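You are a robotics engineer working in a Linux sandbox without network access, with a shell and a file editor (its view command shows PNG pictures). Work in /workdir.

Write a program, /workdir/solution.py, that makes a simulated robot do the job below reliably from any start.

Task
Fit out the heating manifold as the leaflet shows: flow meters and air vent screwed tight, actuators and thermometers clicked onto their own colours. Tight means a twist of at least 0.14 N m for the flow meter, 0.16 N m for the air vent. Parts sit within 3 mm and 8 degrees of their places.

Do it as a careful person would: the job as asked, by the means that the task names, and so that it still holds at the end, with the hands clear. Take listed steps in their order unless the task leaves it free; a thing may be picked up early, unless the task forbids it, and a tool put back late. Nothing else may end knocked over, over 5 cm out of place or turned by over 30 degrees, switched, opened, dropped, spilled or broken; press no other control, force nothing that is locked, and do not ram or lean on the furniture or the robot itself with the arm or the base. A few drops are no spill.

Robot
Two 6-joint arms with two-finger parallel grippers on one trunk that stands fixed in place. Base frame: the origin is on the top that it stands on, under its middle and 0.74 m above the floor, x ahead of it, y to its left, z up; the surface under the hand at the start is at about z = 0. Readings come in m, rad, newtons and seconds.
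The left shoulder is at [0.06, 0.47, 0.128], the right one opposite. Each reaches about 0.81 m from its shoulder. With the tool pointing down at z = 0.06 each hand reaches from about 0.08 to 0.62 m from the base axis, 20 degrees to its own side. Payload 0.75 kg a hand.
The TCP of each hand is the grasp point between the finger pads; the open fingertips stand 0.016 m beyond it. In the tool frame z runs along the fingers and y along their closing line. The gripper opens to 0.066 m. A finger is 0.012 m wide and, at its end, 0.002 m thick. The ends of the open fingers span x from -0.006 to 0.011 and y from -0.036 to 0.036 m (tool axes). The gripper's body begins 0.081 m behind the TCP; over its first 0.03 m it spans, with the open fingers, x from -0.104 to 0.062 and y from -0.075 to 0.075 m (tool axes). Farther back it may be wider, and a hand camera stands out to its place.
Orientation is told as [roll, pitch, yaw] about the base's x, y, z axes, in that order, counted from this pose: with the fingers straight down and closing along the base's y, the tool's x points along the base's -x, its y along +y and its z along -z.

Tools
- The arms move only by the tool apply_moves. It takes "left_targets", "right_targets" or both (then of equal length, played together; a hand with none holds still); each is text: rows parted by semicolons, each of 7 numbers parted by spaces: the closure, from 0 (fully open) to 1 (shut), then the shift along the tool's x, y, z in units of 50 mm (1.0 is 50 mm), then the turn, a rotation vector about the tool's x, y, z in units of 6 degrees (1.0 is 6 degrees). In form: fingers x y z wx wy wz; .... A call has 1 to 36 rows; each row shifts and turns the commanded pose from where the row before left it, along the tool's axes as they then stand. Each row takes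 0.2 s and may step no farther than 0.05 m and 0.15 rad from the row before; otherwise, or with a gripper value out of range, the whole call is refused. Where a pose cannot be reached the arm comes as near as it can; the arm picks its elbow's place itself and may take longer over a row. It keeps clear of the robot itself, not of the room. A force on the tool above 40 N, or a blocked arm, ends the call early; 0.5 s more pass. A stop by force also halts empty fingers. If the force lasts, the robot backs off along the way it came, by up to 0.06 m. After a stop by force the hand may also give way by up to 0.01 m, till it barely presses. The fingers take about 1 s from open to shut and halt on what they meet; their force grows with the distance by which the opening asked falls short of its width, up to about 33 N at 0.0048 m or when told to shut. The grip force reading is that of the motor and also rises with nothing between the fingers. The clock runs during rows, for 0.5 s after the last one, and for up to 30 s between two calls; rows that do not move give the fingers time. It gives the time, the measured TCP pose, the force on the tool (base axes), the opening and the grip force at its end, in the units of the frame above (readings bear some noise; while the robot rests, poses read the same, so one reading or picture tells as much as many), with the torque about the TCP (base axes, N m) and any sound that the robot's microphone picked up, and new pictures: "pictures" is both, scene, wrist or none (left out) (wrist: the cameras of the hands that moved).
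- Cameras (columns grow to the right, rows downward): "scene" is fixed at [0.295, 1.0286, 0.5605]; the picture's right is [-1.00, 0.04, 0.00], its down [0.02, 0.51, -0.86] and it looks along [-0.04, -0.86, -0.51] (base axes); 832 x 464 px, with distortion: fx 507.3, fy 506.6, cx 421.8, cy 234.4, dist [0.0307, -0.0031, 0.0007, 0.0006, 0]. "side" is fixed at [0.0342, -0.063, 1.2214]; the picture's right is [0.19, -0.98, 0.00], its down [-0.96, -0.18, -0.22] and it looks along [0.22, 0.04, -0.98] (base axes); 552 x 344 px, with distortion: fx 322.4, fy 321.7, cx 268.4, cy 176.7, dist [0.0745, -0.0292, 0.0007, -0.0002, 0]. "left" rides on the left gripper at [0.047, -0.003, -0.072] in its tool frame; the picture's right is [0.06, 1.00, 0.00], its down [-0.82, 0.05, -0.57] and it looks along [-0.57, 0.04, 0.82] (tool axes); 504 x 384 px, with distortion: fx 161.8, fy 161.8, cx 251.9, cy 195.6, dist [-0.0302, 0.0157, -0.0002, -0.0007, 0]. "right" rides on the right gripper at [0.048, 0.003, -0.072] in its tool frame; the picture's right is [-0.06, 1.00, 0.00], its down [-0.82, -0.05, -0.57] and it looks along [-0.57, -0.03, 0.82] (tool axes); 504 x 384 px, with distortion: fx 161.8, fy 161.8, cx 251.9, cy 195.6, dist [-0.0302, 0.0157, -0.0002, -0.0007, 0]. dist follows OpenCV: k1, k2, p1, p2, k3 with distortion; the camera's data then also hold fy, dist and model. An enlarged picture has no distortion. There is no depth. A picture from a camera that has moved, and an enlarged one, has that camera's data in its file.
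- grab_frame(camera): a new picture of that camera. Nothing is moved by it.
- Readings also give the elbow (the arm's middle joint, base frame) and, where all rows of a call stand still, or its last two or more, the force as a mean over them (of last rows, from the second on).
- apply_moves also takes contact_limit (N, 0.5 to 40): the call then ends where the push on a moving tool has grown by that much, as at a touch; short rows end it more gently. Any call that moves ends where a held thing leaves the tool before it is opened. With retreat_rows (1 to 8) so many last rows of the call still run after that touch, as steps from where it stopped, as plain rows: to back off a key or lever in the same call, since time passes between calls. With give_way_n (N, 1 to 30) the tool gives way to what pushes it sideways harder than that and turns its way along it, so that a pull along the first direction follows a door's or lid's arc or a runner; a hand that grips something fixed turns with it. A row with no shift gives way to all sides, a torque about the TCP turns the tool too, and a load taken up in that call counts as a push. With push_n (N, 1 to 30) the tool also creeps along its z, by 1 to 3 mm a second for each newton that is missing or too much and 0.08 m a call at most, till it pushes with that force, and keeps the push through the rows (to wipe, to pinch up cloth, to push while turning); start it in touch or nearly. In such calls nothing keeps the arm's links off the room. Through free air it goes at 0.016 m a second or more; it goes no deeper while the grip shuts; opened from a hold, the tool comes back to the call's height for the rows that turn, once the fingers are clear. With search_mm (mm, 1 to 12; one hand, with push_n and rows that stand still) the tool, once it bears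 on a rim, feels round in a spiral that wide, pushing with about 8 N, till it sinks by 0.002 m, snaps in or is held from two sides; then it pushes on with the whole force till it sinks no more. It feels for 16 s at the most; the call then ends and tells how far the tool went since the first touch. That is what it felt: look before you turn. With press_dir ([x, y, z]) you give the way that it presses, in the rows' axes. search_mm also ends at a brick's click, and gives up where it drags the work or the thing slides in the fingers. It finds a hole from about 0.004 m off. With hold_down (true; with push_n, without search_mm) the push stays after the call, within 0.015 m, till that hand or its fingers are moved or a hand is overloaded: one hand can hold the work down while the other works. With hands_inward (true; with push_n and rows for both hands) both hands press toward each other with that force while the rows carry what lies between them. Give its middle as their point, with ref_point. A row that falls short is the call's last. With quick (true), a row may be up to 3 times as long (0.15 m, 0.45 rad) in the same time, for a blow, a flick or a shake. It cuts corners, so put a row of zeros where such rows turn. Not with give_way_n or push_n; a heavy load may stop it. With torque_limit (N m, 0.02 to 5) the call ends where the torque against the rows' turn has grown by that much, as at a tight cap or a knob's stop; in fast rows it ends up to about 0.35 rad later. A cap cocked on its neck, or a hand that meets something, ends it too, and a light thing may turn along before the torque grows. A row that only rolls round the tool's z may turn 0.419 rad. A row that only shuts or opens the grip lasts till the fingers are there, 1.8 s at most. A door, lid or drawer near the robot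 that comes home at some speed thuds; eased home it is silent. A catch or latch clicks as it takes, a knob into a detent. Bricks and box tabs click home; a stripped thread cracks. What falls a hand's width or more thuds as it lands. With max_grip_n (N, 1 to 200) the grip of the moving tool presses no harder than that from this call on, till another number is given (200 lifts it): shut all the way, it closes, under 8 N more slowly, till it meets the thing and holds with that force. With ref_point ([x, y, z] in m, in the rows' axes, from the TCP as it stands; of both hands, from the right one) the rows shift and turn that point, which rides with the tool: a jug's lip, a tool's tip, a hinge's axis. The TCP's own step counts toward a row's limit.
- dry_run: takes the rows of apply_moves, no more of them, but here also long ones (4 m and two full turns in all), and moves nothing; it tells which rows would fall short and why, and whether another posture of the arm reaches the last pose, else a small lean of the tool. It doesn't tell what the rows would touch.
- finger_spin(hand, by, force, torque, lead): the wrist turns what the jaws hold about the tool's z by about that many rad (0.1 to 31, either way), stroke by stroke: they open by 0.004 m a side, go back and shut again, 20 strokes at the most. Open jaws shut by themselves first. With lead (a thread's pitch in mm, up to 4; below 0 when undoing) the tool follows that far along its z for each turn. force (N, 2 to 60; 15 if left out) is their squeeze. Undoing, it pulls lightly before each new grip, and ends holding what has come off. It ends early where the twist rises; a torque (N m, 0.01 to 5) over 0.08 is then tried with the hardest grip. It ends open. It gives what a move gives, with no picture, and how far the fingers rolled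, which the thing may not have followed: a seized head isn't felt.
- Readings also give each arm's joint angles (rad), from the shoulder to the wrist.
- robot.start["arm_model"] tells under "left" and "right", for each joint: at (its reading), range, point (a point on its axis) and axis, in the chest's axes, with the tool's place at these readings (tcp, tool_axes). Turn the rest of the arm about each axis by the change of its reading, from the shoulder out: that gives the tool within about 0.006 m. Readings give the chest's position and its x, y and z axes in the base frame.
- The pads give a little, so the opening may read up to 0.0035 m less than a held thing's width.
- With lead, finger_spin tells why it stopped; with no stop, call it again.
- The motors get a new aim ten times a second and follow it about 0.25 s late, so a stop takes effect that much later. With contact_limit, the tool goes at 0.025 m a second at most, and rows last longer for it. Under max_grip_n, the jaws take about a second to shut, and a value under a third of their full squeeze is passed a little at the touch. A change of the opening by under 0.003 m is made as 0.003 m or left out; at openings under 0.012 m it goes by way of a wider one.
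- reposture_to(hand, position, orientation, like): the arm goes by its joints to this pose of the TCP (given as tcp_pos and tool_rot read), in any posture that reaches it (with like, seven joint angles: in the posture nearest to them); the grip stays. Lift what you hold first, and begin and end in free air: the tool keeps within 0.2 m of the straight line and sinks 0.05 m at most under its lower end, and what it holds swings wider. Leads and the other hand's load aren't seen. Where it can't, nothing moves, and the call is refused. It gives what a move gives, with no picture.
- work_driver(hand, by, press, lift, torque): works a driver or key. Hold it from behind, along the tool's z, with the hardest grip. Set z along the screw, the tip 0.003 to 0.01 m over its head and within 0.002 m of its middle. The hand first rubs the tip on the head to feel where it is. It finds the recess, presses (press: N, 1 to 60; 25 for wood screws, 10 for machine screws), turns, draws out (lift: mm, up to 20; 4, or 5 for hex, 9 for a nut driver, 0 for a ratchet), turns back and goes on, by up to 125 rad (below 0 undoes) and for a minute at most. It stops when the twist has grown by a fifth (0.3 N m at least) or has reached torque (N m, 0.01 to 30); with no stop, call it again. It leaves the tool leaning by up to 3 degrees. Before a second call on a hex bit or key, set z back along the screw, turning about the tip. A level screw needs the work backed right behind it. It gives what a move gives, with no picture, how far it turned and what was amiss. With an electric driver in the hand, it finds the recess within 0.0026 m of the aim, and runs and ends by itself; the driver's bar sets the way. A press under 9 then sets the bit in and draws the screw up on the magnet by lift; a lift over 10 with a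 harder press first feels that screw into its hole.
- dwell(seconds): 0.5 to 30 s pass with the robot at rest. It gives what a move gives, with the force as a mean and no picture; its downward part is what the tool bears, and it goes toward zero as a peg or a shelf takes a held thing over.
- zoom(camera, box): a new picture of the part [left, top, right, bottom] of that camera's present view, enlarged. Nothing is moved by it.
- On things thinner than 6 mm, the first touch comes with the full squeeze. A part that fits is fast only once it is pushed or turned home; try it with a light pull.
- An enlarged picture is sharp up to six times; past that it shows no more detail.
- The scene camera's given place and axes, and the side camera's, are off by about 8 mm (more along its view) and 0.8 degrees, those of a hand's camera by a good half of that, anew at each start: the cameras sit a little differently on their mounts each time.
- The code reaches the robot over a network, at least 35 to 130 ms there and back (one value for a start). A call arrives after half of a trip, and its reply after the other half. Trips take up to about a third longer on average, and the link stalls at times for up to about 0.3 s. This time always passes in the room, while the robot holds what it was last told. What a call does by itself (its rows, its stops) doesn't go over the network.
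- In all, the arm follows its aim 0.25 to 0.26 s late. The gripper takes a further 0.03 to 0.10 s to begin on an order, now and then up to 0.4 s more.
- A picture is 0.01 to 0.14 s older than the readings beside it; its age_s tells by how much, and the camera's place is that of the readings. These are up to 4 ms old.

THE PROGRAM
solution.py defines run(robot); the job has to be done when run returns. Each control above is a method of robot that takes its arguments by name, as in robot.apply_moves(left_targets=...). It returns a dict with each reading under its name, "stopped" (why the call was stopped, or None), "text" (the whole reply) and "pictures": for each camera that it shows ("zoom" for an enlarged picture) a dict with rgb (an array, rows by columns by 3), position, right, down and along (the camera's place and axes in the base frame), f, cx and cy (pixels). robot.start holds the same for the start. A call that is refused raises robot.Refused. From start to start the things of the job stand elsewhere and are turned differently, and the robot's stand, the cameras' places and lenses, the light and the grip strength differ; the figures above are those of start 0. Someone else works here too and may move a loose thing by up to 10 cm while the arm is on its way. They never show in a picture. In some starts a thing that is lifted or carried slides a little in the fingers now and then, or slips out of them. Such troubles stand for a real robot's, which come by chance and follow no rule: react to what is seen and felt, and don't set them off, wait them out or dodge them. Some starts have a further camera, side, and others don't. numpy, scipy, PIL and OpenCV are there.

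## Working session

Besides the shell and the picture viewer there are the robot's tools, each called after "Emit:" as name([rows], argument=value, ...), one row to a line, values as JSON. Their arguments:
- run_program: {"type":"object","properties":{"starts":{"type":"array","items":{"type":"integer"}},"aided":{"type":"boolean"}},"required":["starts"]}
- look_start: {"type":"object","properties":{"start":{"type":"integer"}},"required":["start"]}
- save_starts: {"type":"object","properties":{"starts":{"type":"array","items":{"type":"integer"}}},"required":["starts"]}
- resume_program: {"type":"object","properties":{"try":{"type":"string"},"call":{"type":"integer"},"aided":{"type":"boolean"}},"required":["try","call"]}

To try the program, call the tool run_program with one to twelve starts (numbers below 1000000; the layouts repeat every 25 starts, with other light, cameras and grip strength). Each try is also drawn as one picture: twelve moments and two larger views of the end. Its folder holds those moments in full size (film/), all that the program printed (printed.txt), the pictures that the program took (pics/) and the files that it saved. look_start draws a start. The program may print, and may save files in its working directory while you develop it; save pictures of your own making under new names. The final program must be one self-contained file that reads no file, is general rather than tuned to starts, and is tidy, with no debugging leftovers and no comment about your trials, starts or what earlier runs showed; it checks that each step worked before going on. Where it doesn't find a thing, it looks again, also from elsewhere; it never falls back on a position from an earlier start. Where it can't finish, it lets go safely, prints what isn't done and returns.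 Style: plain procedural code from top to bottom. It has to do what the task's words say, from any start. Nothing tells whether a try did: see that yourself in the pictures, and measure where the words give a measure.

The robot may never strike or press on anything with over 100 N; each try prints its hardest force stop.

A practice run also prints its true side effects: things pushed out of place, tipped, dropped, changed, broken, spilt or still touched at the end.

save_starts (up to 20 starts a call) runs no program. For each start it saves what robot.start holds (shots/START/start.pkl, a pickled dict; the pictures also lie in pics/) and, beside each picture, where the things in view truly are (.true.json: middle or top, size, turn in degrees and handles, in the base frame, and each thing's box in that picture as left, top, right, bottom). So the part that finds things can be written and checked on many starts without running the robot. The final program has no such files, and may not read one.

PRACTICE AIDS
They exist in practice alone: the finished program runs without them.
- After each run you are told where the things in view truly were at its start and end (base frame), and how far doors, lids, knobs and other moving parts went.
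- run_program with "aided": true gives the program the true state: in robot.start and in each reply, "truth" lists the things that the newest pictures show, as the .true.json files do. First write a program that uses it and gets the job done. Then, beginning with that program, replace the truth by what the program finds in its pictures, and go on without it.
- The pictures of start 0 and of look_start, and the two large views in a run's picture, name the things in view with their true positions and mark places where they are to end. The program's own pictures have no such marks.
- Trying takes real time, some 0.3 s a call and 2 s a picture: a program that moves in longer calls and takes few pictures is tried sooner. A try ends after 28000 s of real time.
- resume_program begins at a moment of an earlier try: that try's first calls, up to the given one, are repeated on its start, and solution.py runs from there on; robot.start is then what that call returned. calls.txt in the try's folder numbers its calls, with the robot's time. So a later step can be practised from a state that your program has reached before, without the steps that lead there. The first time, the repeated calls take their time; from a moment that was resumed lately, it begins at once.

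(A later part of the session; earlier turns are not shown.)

```bash
cd /workdir; ls; ls src dev runs; wc -l src/*.py dev/*.py
```

```text
dev
pics
py
runs
shots
solution.py
src
start0
dev:
ba.py
ba0.pkl
ba4.pkl
ba9.pkl
base0.py
build.py
cal0.py
d0.py
man0.py
mont.py
refine.py
rp.py
shapes0.py
spy.py
v0.py
x1.py

runs:
002_start0
003_start0
004_start0
005_start0
006_start0
006_start4
006_start9
007_start4
008_start4
009_start6
010_start6
011_start6
012_start1
012_start2
012_start3
012_start5
012_start7

src:
a_head.py
b_geom.py
c_move.py
d_see.py
e_calib.py
   94 src/a_head.py
  254 src/b_geom.py
  123 src/c_move.py
  223 src/d_see.py
  113 src/e_calib.py
   63 dev/ba.py
   84 dev/base0.py
    9 dev/build.py
   24 dev/cal0.py
   84 dev/d0.py
   56 dev/man0.py
   14 dev/mont.py
   69 dev/refine.py
   36 dev/rp.py
   10 dev/shapes0.py
   41 dev/spy.py
  136 dev/v0.py
   23 dev/x1.py
 1456 total
```

```bash
cd /workdir; cat src/a_head.py src/b_geom.py
```

```text
"""Fits out the heating manifold as its leaflet shows.

Each arm first calibrates itself on the manifold's ports with its hand camera. The loose parts are found by their
colours and measured by fitting their outlines. Every part is then picked, measured in the fingers, set on its
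place, screwed tight or clicked home, and checked. Lengths are in metres unless a table says millimetres.
"""
import cv2
import numpy as np
from scipy.ndimage import grey_dilation
from scipy.optimize import least_squares
from scipy.spatial.transform import Rotation

# ---------------------------------------------------------------- the robot

SHOULDERS = {"left": np.array([.06, .47, .128]), "right": np.array([.06, -.47, .128])}
UPPER_ARM, UPPER_BEND, FOREARM, HAND_LENGTH = .30585, .19595, .3, .1997
JOINT_LOW = np.array([-2.3, -1.7, .15, -2.4, .25, -2.95])
JOINT_HIGH = np.array([2.3, 1.2, 2.95, 2.4, 2.14, 2.95])
JOINT_PLAY = np.array([2, 8, 5, 2, 3, 2]) / 1000
LEFT_SIGNS = np.array([-1, 1, 1, -1, 1, -1])
PARKED = np.array([0, -.5, 1.65, 0, 1.9, 0])
FULL_GAP = .066
# Expected errors: joint readings (6), camera place and turn on the hand (3 + 3), arm base place and turn (3 + 3).
ERROR_SPREAD = np.array([30, 15, 15, 60, 40, 70, 4, 4, 4, 8, 8, 8, 15, 15, 5, 7, 7, 1]) / 1000
# Cross-sections of a finger in tool axes, mm: z, x from, x to, inner and outer y counted from the opening.
FINGER = np.array([[15.5, -2.5, 8, 0, 1.5], [0, -9.5, 10.5, 1.5, 9], [-35, -25.5, 18, 5, 24], [-52, -33, 27, 7, 26.5],
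                   [-72, -26, 21, 8, 26]]) / 1000
# Balls round the gripper's body and its two camera stalks in tool axes, mm: x, y, z, radius.
HAND_BALLS = np.array([[x, y, -95, 22] for x in (-14, 8) for y in (-56, -28, 0, 28, 56)]
                      + [[50, 0, -83, 16], [30, 0, -100, 17], [-50, 0, -115, 20], [0, 0, -140, 42], [0, 0, -190, 42]]
                      + [[-85, y, z, 21] for y in (-12, 12) for z in (-102, -120)]) / 1000

# ---------------------------------------------------------------- the things

ACTUATOR_COLOURS = ("blue", "green", "yellow", "orange")
PORT_LEVEL = .09


def actuator_profile(colour):
    return [(15.6, 0, "white"), (19.6, 0, "white"), (19.6, 37.2, colour), (19.6, 45.2, "white"), (19.6, 48.5, "white"),
            (16, 52, "white"), (11.6, 52, colour), (11.6, 55, colour), (0, 55, ""), (0, 30, "grey"), (15.6, 30, "grey")]


def thermometer_profile(colour):
    return [(0, 0, "steel"), (3, 0, "steel"), (4.4, 1.5, "steel"), (4.4, 14.5, colour), (18, 14.5, colour),
            (19, 15.5, colour), (19, 27.8, colour), (17.8, 29.3, colour), (16, 29.3, "white"), (0, 29.3, "")]


def boss_profile(inner, outer, colour):
    return [(inner, -16, ""), (outer, -16, colour), (outer, 0, colour), (inner, 0, "brass")]


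# Every thing is a solid of revolution, mm: radius, height, and the look of the face that starts at this corner.
PROFILES = {
    "flow meter": [(0, 0, "brass"), (4.5, 0, "brass"), (6.65, 2.5, "brass"), (6.65, 10.1, "black"), (6.9, 10.3, "black"),
                   (6.9, 11.9, "black"), (6.65, 12.1, "brass"), (6.65, 14, "brass"), (11.4, 14, "brass"),
                   (12.2, 14.8, "brass"), (12.2, 26.5, "brass"), (11.4, 27.3, "brass"), (6.7, 27.3, "glass"),
                   (6.7, 64.7, "glass"), (4.7, 67.5, "glass"), (2.3, 69, "glass"), (0, 69, "")],
    "collar": [(7.5, 0, "red"), (13.8, 0, "red"), (13.8, 13, "red"), (7.5, 13, "red")],
    "air vent": [(0, 0, "brass"), (3.4, 0, "brass"), (4.9, 1.8, "brass"), (4.9, 12.8, "brass"), (9, 12.8, "brass"),
                 (9, 17, "brass"), (15, 21, "brass"), (15, 53.9, "brass"), (16, 53.9, "brass"), (16, 59, "brass"),
                 (4.8, 59, "black"), (4.8, 66.5, "black"), (4.1, 67.2, "black"), (0, 67.2, "")],
    "valve insert": [(0, 0, "brass"), (5, 0, "brass"), (6.6, 1.8, "brass"), (6.6, 4, "black"), (6.9, 4.2, "black"),
                     (6.9, 6, "black"), (6.6, 6.2, "brass"), (6.6, 9, "black"), (6.9, 9.2, "black"), (6.9, 11, "black"),
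                     (6.6, 11.2, "brass"), (6.6, 14, "steel"), (9.5, 14, "steel"), (9.5, 25.3, "grey"), (8.8, 26, "grey"),
                     (1.6, 26, "steel"), (1.6, 32, "steel"), (0, 32, "")],
    **{f"{colour} actuator": actuator_profile(colour) for colour in ACTUATOR_COLOURS},
    **{f"{colour} thermometer": thermometer_profile(colour) for colour in ("red", "blue")},
    "meter port": boss_profile(7.3, 13, "brass"),
    "vent port": boss_profile(5.3, 11, "brass"),
    **{f"{colour} port": boss_profile(4.9, 11, colour) for colour in ("red", "blue")},
    "seat": [(7.3, -16, ""), (17, -16, "ring"), (17, -13.3, "ring"), (14, -13.3, "brass"), (14, 0, "brass"), (7.3, 0, "brass")],
}
# Thin dark lines round a part, mm: radius, height.
LINES = {"flow meter": [(6.66, height) for height in (43, 48.75, 54.5, 60.25)],
         **{f"{colour} actuator": [(19.65, 32.9)] for colour in ACTUATOR_COLOURS}}
# The tops of the ports from the manifold's middle, mm.
PORTS = ([("meter port", 55, y) for y in (82.5, 27.5, -27.5, -82.5)] + [("seat", -55, y) for y in (82.5, 27.5, -27.5, -82.5)]
         + [("vent port", 55, -140.5), ("red port", 55, 137.5), ("blue port", -55, 137.5)])
# Colours relative to the table's wood: log red/green, log green/blue, log green, and the spread of each.
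TONES = {
    "wood": [(0, 0, 0, .04, .04, .2), (.09, .09, -.45, .06, .06, .3), (.15, .14, -.9, .08, .08, .3), (-.05, -.06, .2, .035, .04, .12)],
    "brass": [(.08, .55, -.25, .1, .18, .35), (-.06, .25, .25, .06, .15, .15)],
    "white": [(-.16, -.26, .25, .04, .06, .2)],
    "grey": [(-.14, -.23, -.1, .05, .06, .4)],
    "glass": [(-.08, -.16, -.2, .07, .07, .3)],
    "black": [(0, -.05, -1.4, .12, .17, .4)],
    "red": [(.9, -.15, -.95, .22, .14, .4), (.4, -.22, -.35, .17, .08, .25)],
    "blue": [(-.5, -.65, -.4, .15, .13, .4), (-.3, -.45, 0, .08, .08, .2)],
    "green": [(-.65, .15, -.3, .22, .2, .4)],
    "yellow": [(-.06, .6, .1, .06, .22, .25)],
    "orange": [(.4, .4, -.3, .14, .22, .3)],
}

# ---------------------------------------------------------------- geometry

UP = np.array([0., 0, 1])
TOOL_DOWN = np.diag([-1., 1, -1])


class Trouble(Exception):
    """A step did not work out."""


def norm(v):
    return np.linalg.norm(v, axis=-1)


def unit(v):
    return v / np.maximum(norm(v), 1e-12)[..., None]


def turn(vector):
    """Rotation matrices of rotation vectors."""
    vector = np.asarray(vector, float)
    return Rotation.from_rotvec(vector.reshape(-1, 3)).as_matrix().reshape(vector.shape[:-1] + (3, 3))


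def turn_of(R):
    """Rotation vectors of rotation matrices."""
    return Rotation.from_matrix(R.reshape(-1, 3, 3)).as_rotvec().reshape(R.shape[:-1])


def about(axis, angle):
    """Rotation matrices about the x, y or z axis (0, 1, 2)."""
    i, j = (axis + 1) % 3, (axis + 2) % 3
    R = np.zeros(np.shape(angle) + (3, 3))
    R[..., axis, axis] = 1
    R[..., i, i] = R[..., j, j] = np.cos(angle)
    R[..., j, i] = np.sin(angle)
    R[..., i, j] = -R[..., j, i]
    return R


def back(R):
    return np.swapaxes(R, -1, -2)


def apply(R, v):
    return (R @ np.asarray(v)[..., None])[..., 0]


def frame_of(axis):
    """Some axes whose z is the given one."""
    x = unit(np.cross(axis, [1, 0, 0] if abs(axis[0]) < .7 else [0, 1, 0]))
    return np.column_stack([x, np.cross(axis, x), axis])


def angle_between(a, b):
    return np.arccos(np.clip((unit(a) * unit(b)).sum(-1), -1, 1))


def grid(*values):
    """All combinations of the values, one flat array for each."""
    return [a.ravel() for a in np.meshgrid(*values, indexing="ij")]


def make_shape(name):
    """What seeing and planning need to know of a profile."""
    corners = np.array([corner[:2] for corner in PROFILES[name]], float) / 1000
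    looks = [corner[2] for corner in PROFILES[name]]
    steps = np.roll(corners, -1, 0) - corners
    normals = unit(np.column_stack([steps[:, 1], -steps[:, 0]]))
    low, high = corners[:, 1].min(), corners[:, 1].max()
    opaque = np.zeros((int((high - low) * 4000) + 9, 100), np.uint8)
    cv2.fillPoly(opaque, [np.round((corners - [0, low]) * 4000 + [0, 4]).astype(np.int32)], 1)
    opaque = cv2.erode(opaque, np.ones((5, 5), np.uint8))
    if "glass" in looks:
        opaque[int((corners[looks.index("glass"), 1] - low) * 4000) + 4:] = 0
    skin = []
    for corner, step, normal, look in zip(corners, steps, normals, looks):
        rings = round(norm(step) / .0025 + .3) if look else 0
        for r, z in corner + np.outer((np.arange(rings) + .5) / max(rings, 1), step):
            count = max(4, round(2 * np.pi * r / .0025))
            for a in (np.arange(count) + z * 618 % 1) * 2 * np.pi / count:
                skin.append(([r * np.cos(a), r * np.sin(a), z], [normal[0] * np.cos(a), normal[0] * np.sin(a), normal[1]],
                             2 * np.pi * r / count * norm(step) / rings, look))
    hull = corners[cv2.convexHull(np.float32(corners * 1000), returnPoints=False)[:, 0]]
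    drums = []
    for (r, z), (dr, dz) in zip(corners, steps):
        radius = max(r, r + dr)
        if dz > 0 and drums and abs(drums[-1][0] - radius) < .0025:
            drums[-1] = (max(drums[-1][0], radius), drums[-1][1], z + dz)
        elif dz > 0:
            drums.append((radius, z, z + dz))
    return dict(corners=corners, looks=looks, steps=steps, normals=normals, low=low, high=high, radius=corners[:, 0].max(),
                opaque=opaque > 0, lines=np.reshape(LINES.get(name, []), (-1, 2)) / 1000, drums=drums,
                skin=[np.array(column) for column in zip(*skin)],
                hull=np.array([[r * np.cos(a), r * np.sin(a), z] for r, z in hull for a in np.arange(12) * np.pi / 6]))


SHAPES = {name: make_shape(name) for name in PROFILES}


def solid(name, foot, axis=UP):
    """A thing of this name whose profile starts at foot and runs along axis."""
    return dict(name=name, foot=np.array(foot, float), axis=np.array(axis, float))


def middle(thing):
    shape = SHAPES[thing["name"]]
    return thing["foot"] + thing["axis"] * (shape["low"] + shape["high"]) / 2


def moved(thing, p, R):
    """The thing as it lies in the outer axes, where its own axes lie at p, R."""
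    return dict(thing, foot=p + R @ thing["foot"], axis=R @ thing["axis"])


def seen_from(thing, p, R):
    """The thing as it lies in the axes p, R."""
    return moved(thing, -R.T @ p, R.T)


def hull_of(thing):
    return thing["foot"] + SHAPES[thing["name"]]["hull"] @ frame_of(thing["axis"]).T


def ports_at(p, R):
    return [moved(solid(name, [x / 1000, y / 1000, 0]), p, R) for name, x, y in PORTS]


# ---------------------------------------------------------------- the arm's model

def forward(q):
    """Elbow, wrist and TCP from the shoulder, and the tool's axes, at these joint angles."""
    waist = about(2, q[..., 0])
    forearm = waist @ about(1, q[..., 1] + q[..., 2])
    R = forearm @ about(2, q[..., 3]) @ about(1, q[..., 4]) @ about(2, q[..., 5])
    elbow = (waist @ about(1, q[..., 1] + UPPER_BEND))[..., 2] * UPPER_ARM
    wrist = elbow + forearm[..., 2] * FOREARM
    return elbow, wrist, wrist + R[..., 2] * HAND_LENGTH, R


def inverse(p, R):
    """The joint angles for a TCP given from the shoulder; NaN where it is out of reach."""
    wrist = p - R[..., 2] * HAND_LENGTH
    waist = np.arctan2(wrist[..., 1], wrist[..., 0])
    cosine = (norm(wrist) ** 2 - UPPER_ARM ** 2 - FOREARM ** 2) / (2 * UPPER_ARM * FOREARM)
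    bend = np.arccos(np.where(abs(cosine) < 1, cosine, np.nan))
    upper = np.arctan2(norm(wrist[..., :2]), wrist[..., 2]) - np.arctan2(FOREARM * np.sin(bend), UPPER_ARM + FOREARM * np.cos(bend))
    M = back(about(2, waist) @ about(1, upper + bend)) @ R
    return np.stack([waist, upper - UPPER_BEND, bend + UPPER_BEND, np.arctan2(M[..., 1, 2], M[..., 0, 2]),
                     np.arccos(np.clip(M[..., 2, 2], -1, 1)), np.arctan2(M[..., 2, 1], -M[..., 2, 0])], -1)


def tool_pose(arm, q=None, errors=None):
    """Where the tool truly is when the joints read q."""
    errors = arm["errors"] if errors is None else errors
    p, R = forward((arm["q"] if q is None else q) + errors[:6])[2:]
    base = turn(errors[15:])
    return SHOULDERS[arm["side"]] + errors[12:15] + p @ base.T, base @ R


def camera_pose(arm, q=None, errors=None):
    errors = arm["errors"] if errors is None else errors
    p, R = tool_pose(arm, q, errors)
    return p + apply(R, arm["mount"][0] + errors[6:9]), R @ turn(errors[9:12]) @ arm["mount"][1]


def joints_for(arm, p, R):
    """The joint readings at which the tool truly is at p, R."""
    errors = arm["errors"]
    base = turn(errors[15:])
    return inverse((p - SHOULDERS[arm["side"]] - errors[12:15]) @ base, base.T @ R) - errors[:6]


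def joint_margin(q):
    """How far the joints are from their limits; below zero where they are out of range."""
    margins = np.minimum(q - JOINT_LOW, JOINT_HIGH - q)
    return np.nan_to_num(np.minimum(margins.min(-1), q[..., 2] - UPPER_BEND - .25), nan=-1)


# ---------------------------------------------------------------- keeping clear

def box(centre, half, R=np.eye(3)):
    return dict(centre=np.array(centre, float), half=np.array(half, float), R=R)


def drum(foot, axis, radius, low, high):
    return dict(centre=foot + axis * (low + high) / 2, half=np.array([radius, (high - low) / 2]), R=frame_of(axis))


def drums_of(things):
    return [drum(thing["foot"], thing["axis"], *size) for thing in things for size in SHAPES[thing["name"]]["drums"]]


def distance_to(body, points):
    local = abs((points - body["centre"]) @ body["R"])
    if len(body["half"]) == 2:
        local = np.stack([np.hypot(local[..., 0], local[..., 1]), local[..., 2]], -1)
    local -= body["half"]
    return norm(np.maximum(local, 0)) + np.minimum(local.max(-1), 0)


def finger_points(gap, heights):
    """Points round both fingers at these heights along the tool: finger, point, xyz."""
    points = []
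    for z in heights:
        x0, x1, y0, y1 = (np.interp(-z, -FINGER[:, 0], FINGER[:, k]) for k in range(1, 5))
        points += [[x, gap / 2 + y, z] for x in np.linspace(x0, x1, 3 if z > -.01 else 4) for y in (y0, y1)]
    return np.array([points, np.multiply(points, [1, -1, 1])])


def hand_balls(gap, held=None):
    """Balls (x, y, z, radius) in tool axes that stand for the hand and what it holds."""
    points = finger_points(gap, [.0155, .008, 0, -.011, -.023, -.036, -.052]).reshape(-1, 3)
    if held:
        points = np.vstack([points, hull_of(held)[::2]])
    return np.vstack([np.column_stack([points, np.zeros(len(points))]), HAND_BALLS])


def clearance(arm, q, balls, bodies, enough=.03):
    """For each row of joint readings, how far arm and hand stay from the table and the bodies."""
    p, R = tool_pose(arm, q)
    elbow, wrist = (SHOULDERS[arm["side"]] + point for point in forward(q)[:2])
    forearm = elbow[:, None] + (wrist - elbow)[:, None] * np.linspace(0, .85, 6)[:, None]
    points = np.concatenate([p[:, None] + balls[:, :3] @ back(R), forearm], 1)
    radii = np.append(balls[:, 3], np.full(6, .04))
    least = np.minimum((points[..., 2] - radii).min(1) + .004, enough)
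    for body in bodies:
        near = distance_to(body, p - R[..., 2] * .06) < .13 + enough
        near |= distance_to(body, forearm).min(1) < .1
        if near.any():
            least[near] = np.minimum(least[near], (distance_to(body, points[near]) - radii).min(1))
    return least


def fixed_bodies(job):
    """The robot's own stand and everything on the table that is no part of the kit."""
    bodies = [drum(np.zeros(3), UP, .056, 0, .09), drum(np.zeros(3), UP, .035, 0, 1.)]
    for shoulder in SHOULDERS.values():
        foot = shoulder * [1, 1, 0]
        bodies += [drum(foot, UP, .11, 0, .022), drum(foot, UP, .065, 0, .17), box(foot + [-.13, 0, .03], [.08, .06, .035])]
    if job["manifold"]:
        p, R = job["manifold"]
        for x in (-.055, .055):
            bodies.append(box(p + R @ [x, 0, -.053], [.019, .18, .038], R))
        for y in (-.11, .11):
            bodies.append(box(p + R @ [0, y, -.087], [.095, .01, .004], R))
        bodies += drums_of(ports_at(p, R))
    return bodies + job["furniture"]


def obstacles(job, but=()):
    return fixed_bodies(job) + drums_of([part for part in job["parts"] if not any(part is other for other in but)])
```

```bash
cd /workdir; cat src/c_move.py src/d_see.py
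```

```text
# ---------------------------------------------------------------- moving

def take_readings(arm, reply):
    """Notes the arm's state from a reply. The motors' aim can't be farther off than the joints' play."""
    side = arm["side"]
    R = Rotation.from_euler("xyz", reply[side + "_tool_rot"]).as_matrix() @ TOOL_DOWN
    q = inverse(np.array(reply[side + "_tcp_pos"]) - SHOULDERS[side], R)
    read = np.delete(reply[side + "_joint angles"], 2) * (LEFT_SIGNS if side == "left" else 1)
    arm["q"] = q if abs(q - read).max() < .02 else read
    arm["gap"] = reply[side + "_finger_gap"]
    arm["reply"] = reply
    slack = 0 if reply.get("stopped") or arm["aim"] is None else np.clip(arm["aim"] - arm["q"], -JOINT_PLAY, JOINT_PLAY)
    arm["aim"] = arm["q"] + slack
    return reply


def make_arm(robot, side):
    """An arm with its camera as it is told to be mounted."""
    arm = dict(robot=robot, side=side, errors=np.zeros(18), sightings=[], closure=0., held=None, aim=None)
    take_readings(arm, robot.start)
    picture = robot.start["pictures"].get(side) or robot.grab_frame(camera=side)["pictures"][side]
    p, R = tool_pose(arm)
    axes = Rotation.from_matrix(np.column_stack([picture["right"], picture["down"], picture["along"]])).as_matrix()
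    arm["mount"] = R.T @ (picture["position"] - p), R.T @ axes
    arm["lens"] = dict(f=picture["f"], centre=np.array([picture["cx"], picture["cy"]]), size=np.array(picture["rgb"].shape[1::-1]))
    return arm


def send(arm, steps, **options):
    """Plays rows of shift and turn in tool axes, at the present closure."""
    rows = np.column_stack([np.full(len(steps), arm["closure"]), steps / np.repeat([.05, np.radians(6)], 3)])
    for first in range(0, len(rows), 36):
        text = "; ".join(" ".join(f"{value:.5f}" for value in row) for row in rows[first:first + 36])
        reply = arm["robot"].apply_moves(**{arm["side"] + "_targets": text}, **options)
        if reply["stopped"]:
            break
    return take_readings(arm, reply)


def follow(arm, path, pace=1., rest=2, **options):
    """Moves through these joint readings, leading each joint by its play."""
    path = np.array(path, float)
    last = path[-1] - (path[-2] if len(path) > 1 else arm["q"])
    path[-1] += np.clip(last / .0015, -1, 1) * JOINT_PLAY
    steps = []
    for a, b in zip([arm["aim"], *path], path):
        for count in range(1, 200):
            p, R = forward(np.linspace(a, b, count + 1))[2:]
            leg = np.hstack([apply(back(R[:-1]), p[1:] - p[:-1]), turn_of(back(R[:-1]) @ R[1:])])
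            if norm(leg[:, :3]).max() < .045 * pace and norm(leg[:, 3:]).max() < .14 * pace:
                break
        steps += list(leg)
    arm["aim"] = path[-1]
    return send(arm, np.vstack([steps, np.zeros((rest, 6))]), **options)


def line_to(arm, p, R, start=None):
    """Joint readings along the straight line of the TCP to p, R."""
    p0, R0 = tool_pose(arm, start)
    spin = turn_of(R @ R0.T)
    shares = np.linspace(0, 1, 2 + int(norm(p - p0) / .012 + norm(spin) / .12))[1:, None]
    return joints_for(arm, p0 + shares * (p - p0), turn(shares * spin) @ R0)


def slide(arm, p, R, **options):
    """Moves the tool straight to p, R."""
    path = line_to(arm, p, R)
    if joint_margin(path).min() < -.06 or abs(np.diff([arm["q"], *path], axis=0)).max() > .6:
        raise Trouble("a straight move is out of reach")
    return follow(arm, path, **options)


def set_fingers(arm, gap):
    arm["closure"] = float(np.clip(1 - gap / FULL_GAP, 0, 1))
    return send(arm, np.zeros((3, 6)))


def risen(arm, q, height):
    """Joint readings with the TCP raised to this height, the tool leaning outward where it has to."""
    p, R = tool_pose(arm, q)
    outward = unit((p - SHOULDERS[arm["side"]]) * [1, 1, 0])
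    lean, inward = grid(np.arange(0, 1.3, .1), [0, .04, .08, .14])
    ways = joints_for(arm, np.append(p[:2], max(p[2], height)) - inward[:, None] * outward, turn(lean[:, None] * np.cross(outward, UP)) @ R)
    cost = lean + inward * 8 + 9 * (joint_margin(ways) < 0) + 9 * (np.nan_to_num(abs(ways - q).max(1), nan=9) > 1.5)
    return ways[cost.argmin()] if cost.min() < 9 else q


def travel(job, arm, goal, rest=2):
    """Takes the arm to these joint readings by a way that keeps clear of everything known."""
    bodies, balls = obstacles(job), hand_balls(arm["gap"], arm["held"])
    ends = clearance(arm, np.array([arm["q"], goal]), balls, bodies)
    best = None
    for height, home in [(0, 0), (.13, 0), (.2, 0), (.27, 0), (.33, 0), (.27, .5), (.33, 1)]:
        way = [arm["q"], risen(arm, arm["q"], height), risen(arm, goal, height), goal]
        between = (way[1] + way[2]) / 2
        between[1:5] += home * (PARKED - between)[1:5]
        way.insert(2, between)
        samples = np.vstack([np.linspace(a, b, 2 + int((abs(b - a) * [25, 25, 25, 10, 10, 6]).max())) for a, b in zip(way, way[1:])])
        from_ends = np.array([abs(samples - end).max(1) for end in (way[0], goal)]).T
        wanted = np.minimum((ends - .003 + from_ends * .06).min(1), .025)
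        spare = (clearance(arm, samples, balls, bodies) - wanted).min()
        if best is None or spare > best[0]:
            best = spare, way
        if spare >= 0:
            break
    spare, way = best
    if spare < -.015:
        raise Trouble("no clear way")
    path = [b for a, b in zip(way, way[1:]) if abs(b - a).max() > 1e-4] or [goal]
    reply = follow(arm, path, pace=.7 if arm["held"] else 1, rest=rest)
    if reply["stopped"]:
        raise Trouble(f"the arm was stopped on its way: {reply['stopped']}")
    if abs(arm["q"] - goal).max() > .03:
        follow(arm, [goal], rest=rest)


def take_turn(job, arm):
    """Parks the other arm, so that this one has the table to itself."""
    for other in job["arms"]:
        if other is not arm and abs(other["q"] - PARKED).max() > .1:
            travel(job, other, PARKED, rest=0)


# ---------------------------------------------------------------- seeing

def project(view, points):
    local = (points - view["p"]) @ view["R"]
    return local[..., :2] / np.maximum(local[..., 2:], 1e-3) * view["f"] + view["centre"]


def look(arm, points, margin):
    """An enlarged picture of the hand camera that shows these points and a margin round them."""
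    lens = arm["lens"]
    p, R = camera_pose(arm)
    pixels = project(dict(lens, p=p, R=R), np.vstack([points + margin * side for side in (*R.T[:2], *-R.T[:2])]))
    low, high = (np.clip(corner, 0, lens["size"]) for corner in (pixels.min(0), pixels.max(0)))
    size = lens["size"] * max(((high - low) / lens["size"]).max(), .2)
    corner = np.clip((low + high - size) / 2, 0, lens["size"] - size)
    reply = arm["robot"].zoom(camera=arm["side"], box=[int(value) for value in (*corner, *(corner + size))])
    picture = reply["pictures"]["zoom"]
    rgb = picture["rgb"]
    p, R = camera_pose(arm)
    view = dict(p=p, R=R, f=picture["f"], centre=np.array([picture["cx"], picture["cy"]]), rgb=rgb, q=arm["q"],
                lab=cv2.cvtColor(cv2.GaussianBlur(np.float32(rgb) / 255, (0, 0), .9), cv2.COLOR_RGB2Lab))
    p, R = tool_pose(arm)
    view["fingers"] = np.zeros(rgb.shape[:2], np.uint8)
    for heights in ([.0165, 0, -.035], [-.035, -.052, -.062]):
        for finger in finger_points(arm["gap"] - .001, heights):
            paint_hull(view, view["fingers"], p + finger @ R.T, 1)
    view["fingers"] = cv2.dilate(view["fingers"], np.ones((5, 5), np.uint8))
    keep_view(arm, view)  #dbg
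    return view


def paint_hull(view, image, points, value):
    pixels = np.int32(np.clip(project(view, points), -9000, 9000))
    cv2.fillConvexPoly(image, cv2.convexHull(pixels), value)


def sample(image, pixels):
    """The image's values at these pixels, read between the pixels' centres."""
    pixels = np.float32(pixels)
    return cv2.remap(image, pixels[..., 0], pixels[..., 1], cv2.INTER_LINEAR, borderMode=cv2.BORDER_REPLICATE)


def hidden(shape, points, eye):
    """Which points the shape hides from the eye, all in the shape's axes."""
    rays = unit(eye - points)
    centre = UP * (shape["low"] + shape["high"]) / 2
    nearest = ((centre - points) * rays).sum(1)
    half = np.sqrt(np.maximum(shape["radius"] ** 2 + (shape["high"] - centre[2]) ** 2 - norm(centre - points) ** 2 + nearest ** 2, 0))
    probes = points[:, None] + (np.maximum(nearest + half, 0)[:, None] * np.linspace(0, 1, 36) ** 1.3)[..., None] * rays[:, None]
    rows = np.clip(((probes[..., 2] - shape["low"]) * 4000 + 4.5).astype(int), 0, len(shape["opaque"]) - 1)
    columns = np.minimum((np.hypot(probes[..., 0], probes[..., 1]) * 4000 + .5).astype(int), 99)
    return shape["opaque"][rows, columns].any(1)


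def outline(shape, eye, spacing):
    """The edges that the eye sees, in the shape's axes: rows of point, direction, and whether it is a thin line."""
    off_axis, bearing = np.hypot(eye[0], eye[1]), np.arctan2(eye[1], eye[0])
    looks, normals, rows = shape["looks"], shape["normals"], []

    def ring_angles(r):
        count = max(8, int(2 * np.pi * r / spacing))
        return (np.arange(count) + .5) * 2 * np.pi / count

    def add(r, z, angles, around, outward, upward, thin=0):
        c, s = np.cos(angles + bearing), np.sin(angles + bearing)
        rows.append(np.column_stack(np.broadcast_arrays(r * c, r * s, z, outward * c - around * s, outward * s + around * c, upward, thin)))

    for i, (r, z) in enumerate(shape["corners"]):
        if r > 0 and looks[i] and looks[i - 1]:
            angles = ring_angles(r)
            before, after = (n[0] * (off_axis * np.cos(angles) - r) + n[1] * (eye[2] - z) > 0 for n in (normals[i - 1], normals[i]))
            sharp = looks[i] != looks[i - 1] or normals[i] @ normals[i - 1] < .5
            convex = normals[i - 1] @ shape["steps"][i] < 0
            add(r, z, angles[(before & after & sharp) | ((before ^ after) & convex)], 1, 0, 0)
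        step = shape["steps"][i]
        if normals[i, 0] > .2 and looks[i] and norm(step) > .0012:
            cosine = (r - normals[i, 1] * (eye[2] - z) / normals[i, 0]) / max(off_axis, 1e-6)
            count = max(1, int(norm(step) / spacing))
            shares = (np.arange(count) + .5) / count
            for sign in (1, -1) if abs(cosine) < 1 else ():
                add(r + shares * step[0], z + shares * step[1], sign * np.arccos(cosine), 0, *unit(step))
    for r, z in shape["lines"]:
        add(r, z, ring_angles(r), 1, 0, 0, 1)
    rows = np.vstack(rows)
    return rows[~hidden(shape, rows[:, :3], eye)]


def in_sight(view, thing):
    pixel, depth = project(view, middle(thing)), (middle(thing) - view["p"]) @ view["R"][:, 2]
    return depth > .03 and (abs(pixel - np.array(view["rgb"].shape[1::-1]) / 2) < np.array(view["rgb"].shape[1::-1]) / 2 + .03 * view["f"] / depth).all()


def depth_map(view, things):
    """How far the nearest of the things is at each pixel; the fingers hide all."""
    depths = np.full(view["fingers"].shape, 9, np.float32)
    for thing in sorted(things, key=lambda thing: -norm(middle(thing) - view["p"])):
        if in_sight(view, thing):
            paint_hull(view, depths, hull_of(thing), float(norm(middle(thing) - view["p"])))
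    return np.where(view["fingers"], np.float32(0), depths)


def edges_of(view, things, depths):
    """The visible edges of the things: points, directions, thin-line marks, and whose they are."""
    found = [np.zeros((0, 8))]
    for index, thing in enumerate(things):
        if in_sight(view, thing):
            R, distance = frame_of(thing["axis"]), norm(middle(thing) - view["p"])
            rows = outline(SHAPES[thing["name"]], (view["p"] - thing["foot"]) @ R, max(.0007, 4 * distance / view["f"]))
            rows = rows[rows[:, 2] >= thing.get("sunk", -1)]
            points = thing["foot"] + rows[:, :3] @ R.T
            pixels = np.round(project(view, points)).astype(int)
            seen = (pixels > 3).all(1) & (pixels < np.subtract(depths.shape[::-1], 4)).all(1)
            seen[seen] = depths[pixels[seen, 1], pixels[seen, 0]] > distance - .006
            found.append(np.column_stack([points, rows[:, 3:6] @ R.T, rows[:, 6], np.full(len(rows), index)])[seen])
    found = np.vstack(found)
    return found[:, :3], found[:, 3:6], found[:, 6] > 0, found[:, 7].astype(int)


def match_edges(view, points, directions, thin, reach):
    """For each expected edge its normal in the picture, how far along it the true edge lies, and how clear that is."""
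    pixels = project(view, points)
    along = unit(project(view, points + directions * 1e-4) - pixels)
    normals = along[:, ::-1] * [-1, 1]
    offsets = np.arange(-int(2.5 * reach) - 4, int(2.5 * reach) + 5)
    across = sum(sample(view["lab"], (pixels + side * along)[:, None] + offsets[:, None] * normals[:, None]) for side in (-1.5, 0, 1.5)) / 3
    light = across[..., 0]
    ridge = np.minimum(light[:, 4:], light[:, :-4]) / 2 + (light[:, 4:] + light[:, :-4]) / 4 - light[:, 2:-2]
    contrast = np.where(thin[:, None], np.maximum(ridge, 0) * 1.5, norm(across[:, 3:-1] - across[:, 1:-3]))
    before, here, after = contrast[:, :-2], contrast[:, 1:-1], contrast[:, 2:]
    merit = ((here >= before) & (here > after)) * here / (here + 12) * np.exp(-.5 * (offsets[3:-3] / reach) ** 2)
    best = np.arange(len(points)), merit.argmax(1)
    before, here, after = before[best], here[best], after[best]
    misses = offsets[3:-3][best[1]] + np.clip(.5 * (before - after) / np.minimum(before - 2 * here + after, -1e-6), -.5, .5)
    return normals, misses, (merit[best] > 0) * here ** 2 / (here ** 2 + 25)


def fit(view, things, pivot, spread, reach, others=(), axes=np.eye(3), rounds=9):
    """Shifts the things, and turns them about the pivot, till their outlines meet the picture's edges.

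    spread tells how far they may be off: shifts along and turns about the axes. Returns the moved things, the motion,
    its information matrix, the number of edge points, and the share of them that is met, in all and by the weakest thing.
    """
    scale = np.kron(np.eye(2), axes) / np.array(spread)
    prior, motion = scale @ scale.T, np.zeros(6)
    result = dict(things=things, motion=motion, information=prior, quality=0., points=0, weakest=0.)
    around = depth_map(view, others)
    for k in range(rounds):
        R = turn(motion[3:])
        now = [moved(thing, pivot + motion[:3] - R @ pivot, R) for thing in things]
        points, directions, thin, owners = edges_of(view, now, np.minimum(around, depth_map(view, now)) if len(now) > 1 else around)
        if len(points) < 12:
            return dict(result, quality=0.)
        local = (points - view["p"]) @ view["R"]
        width = max(1.3, reach * view["f"] / np.median(local[:, 2]) * .65 ** k)
        normals, misses, clear = match_edges(view, points, directions, thin, width)
        slope = np.column_stack([normals, -(normals * local[:, :2]).sum(1) / local[:, 2]]) * view["f"] / local[:, 2:] @ view["R"].T
        J = np.hstack([slope, np.cross(points - pivot - motion[:3], slope)])
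        weights = clear / (1 + (misses / (.6 * width)) ** 2) / width ** 2
        information = J.T @ (J * weights[:, None])
        motion = motion + np.linalg.solve(information + prior, J.T @ (misses * weights) - prior @ motion)
        R = turn(motion[3:])
        met = clear * (abs(misses) < 1.3)
        result = dict(things=[moved(thing, pivot + motion[:3] - R @ pivot, R) for thing in things], motion=motion,
                      information=information, quality=met.mean(), points=len(points),
                      weakest=((np.bincount(owners, met) + 4) / (np.bincount(owners) + 4)).min())
    return result


def tones_of(job, view):
    """The picture's colours as log ratios, counted from the table's wood."""
    light = np.log(np.float32(cv2.GaussianBlur(view["rgb"], (0, 0), .6)) + 12)
    tones = np.stack([light[..., 0] - light[..., 1], light[..., 1] - light[..., 2], light[..., 1]], -1)
    some = tones[::4, ::4].reshape(-1, 3)
    wood = some[(some[:, 0] > .05) & (some[:, 0] < .5) & (some[:, 1] > .17) & (some[:, 1] < .7) & (some[:, 2] > 4.3)]
    if len(wood) > 1000:
        job["wood"] = np.median(wood, 0)
    return tones - np.float32(job["wood"])


def likeness(tones):
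    """For each look, from -1 to 1, how much rather than wood each colour is like it."""
    odds = {look: sum(np.exp(-.5 * (((tones - np.float32(tone[:3])) / np.float32(tone[3:])) ** 2).sum(-1)) for tone in kinds)
            for look, kinds in TONES.items()}
    wood = odds.pop("wood") * 3 + .02
    return {look: np.float32(2 * value / (value + wood) - 1) for look, value in odds.items()}


CELL = .002


def plan_view(job, view, centre, half, level):
    """The picture laid flat on a level plane round the centre, as maps of likeness. Unseen cells are zero."""
    count = 2 * int(half / CELL) + 1
    steps = (np.arange(2 * count) - count + .5) * CELL / 2
    points = np.stack([*np.meshgrid(centre[0] + steps, centre[1] + steps), np.full((2 * count,) * 2, level)], -1)
    pixels = project(view, points)
    seen = (pixels > 0).all(-1) & (pixels < view["rgb"].shape[1::-1]).all(-1) & (unit(view["p"] - points)[..., 2] > .5)
    seen &= sample(view["fingers"], pixels) == 0

    def shrink(image):
        return cv2.resize(np.float32(image), (count, count), interpolation=cv2.INTER_AREA)

    seen = shrink(seen) > .99
    maps = {look: shrink(value) * seen for look, value in likeness(sample(tones_of(job, view), pixels)).items()}
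    return dict(maps=maps, seen=seen, corner=centre[:2] - count // 2 * CELL, level=level, eye=view["p"])


def viewpoints(job, arm, target, distance, steep=.6):
    """Clear joint readings from which the hand camera looks at the target, past the fingers and from above."""
    lean, bearing, roll = grid([0, .3, .6, .9], np.arange(8) * np.pi / 4, np.arange(12) * np.pi / 6)
    R = (about(2, bearing) @ about(1, lean) @ about(2, roll - bearing) @ TOOL_DOWN)[(lean > 0) | (bearing == 0)]
    sight = unit(np.array([-.2, 0, 1]))
    R = R[(R @ sight)[:, 2] < -np.cos(steep)]
    q = joints_for(arm, target - R @ (arm["mount"][0] + sight * distance), R)
    q = q[joint_margin(q) > .03]
    return q[clearance(arm, q, hand_balls(FULL_GAP, arm["held"]), obstacles(job)) > .025]


def effort(arm, q):
    """How far the arm has to move to these joint readings."""
    return (abs(q - arm["q"]) * [1, 1, 1, .5, .5, .3]).sum(-1)
```

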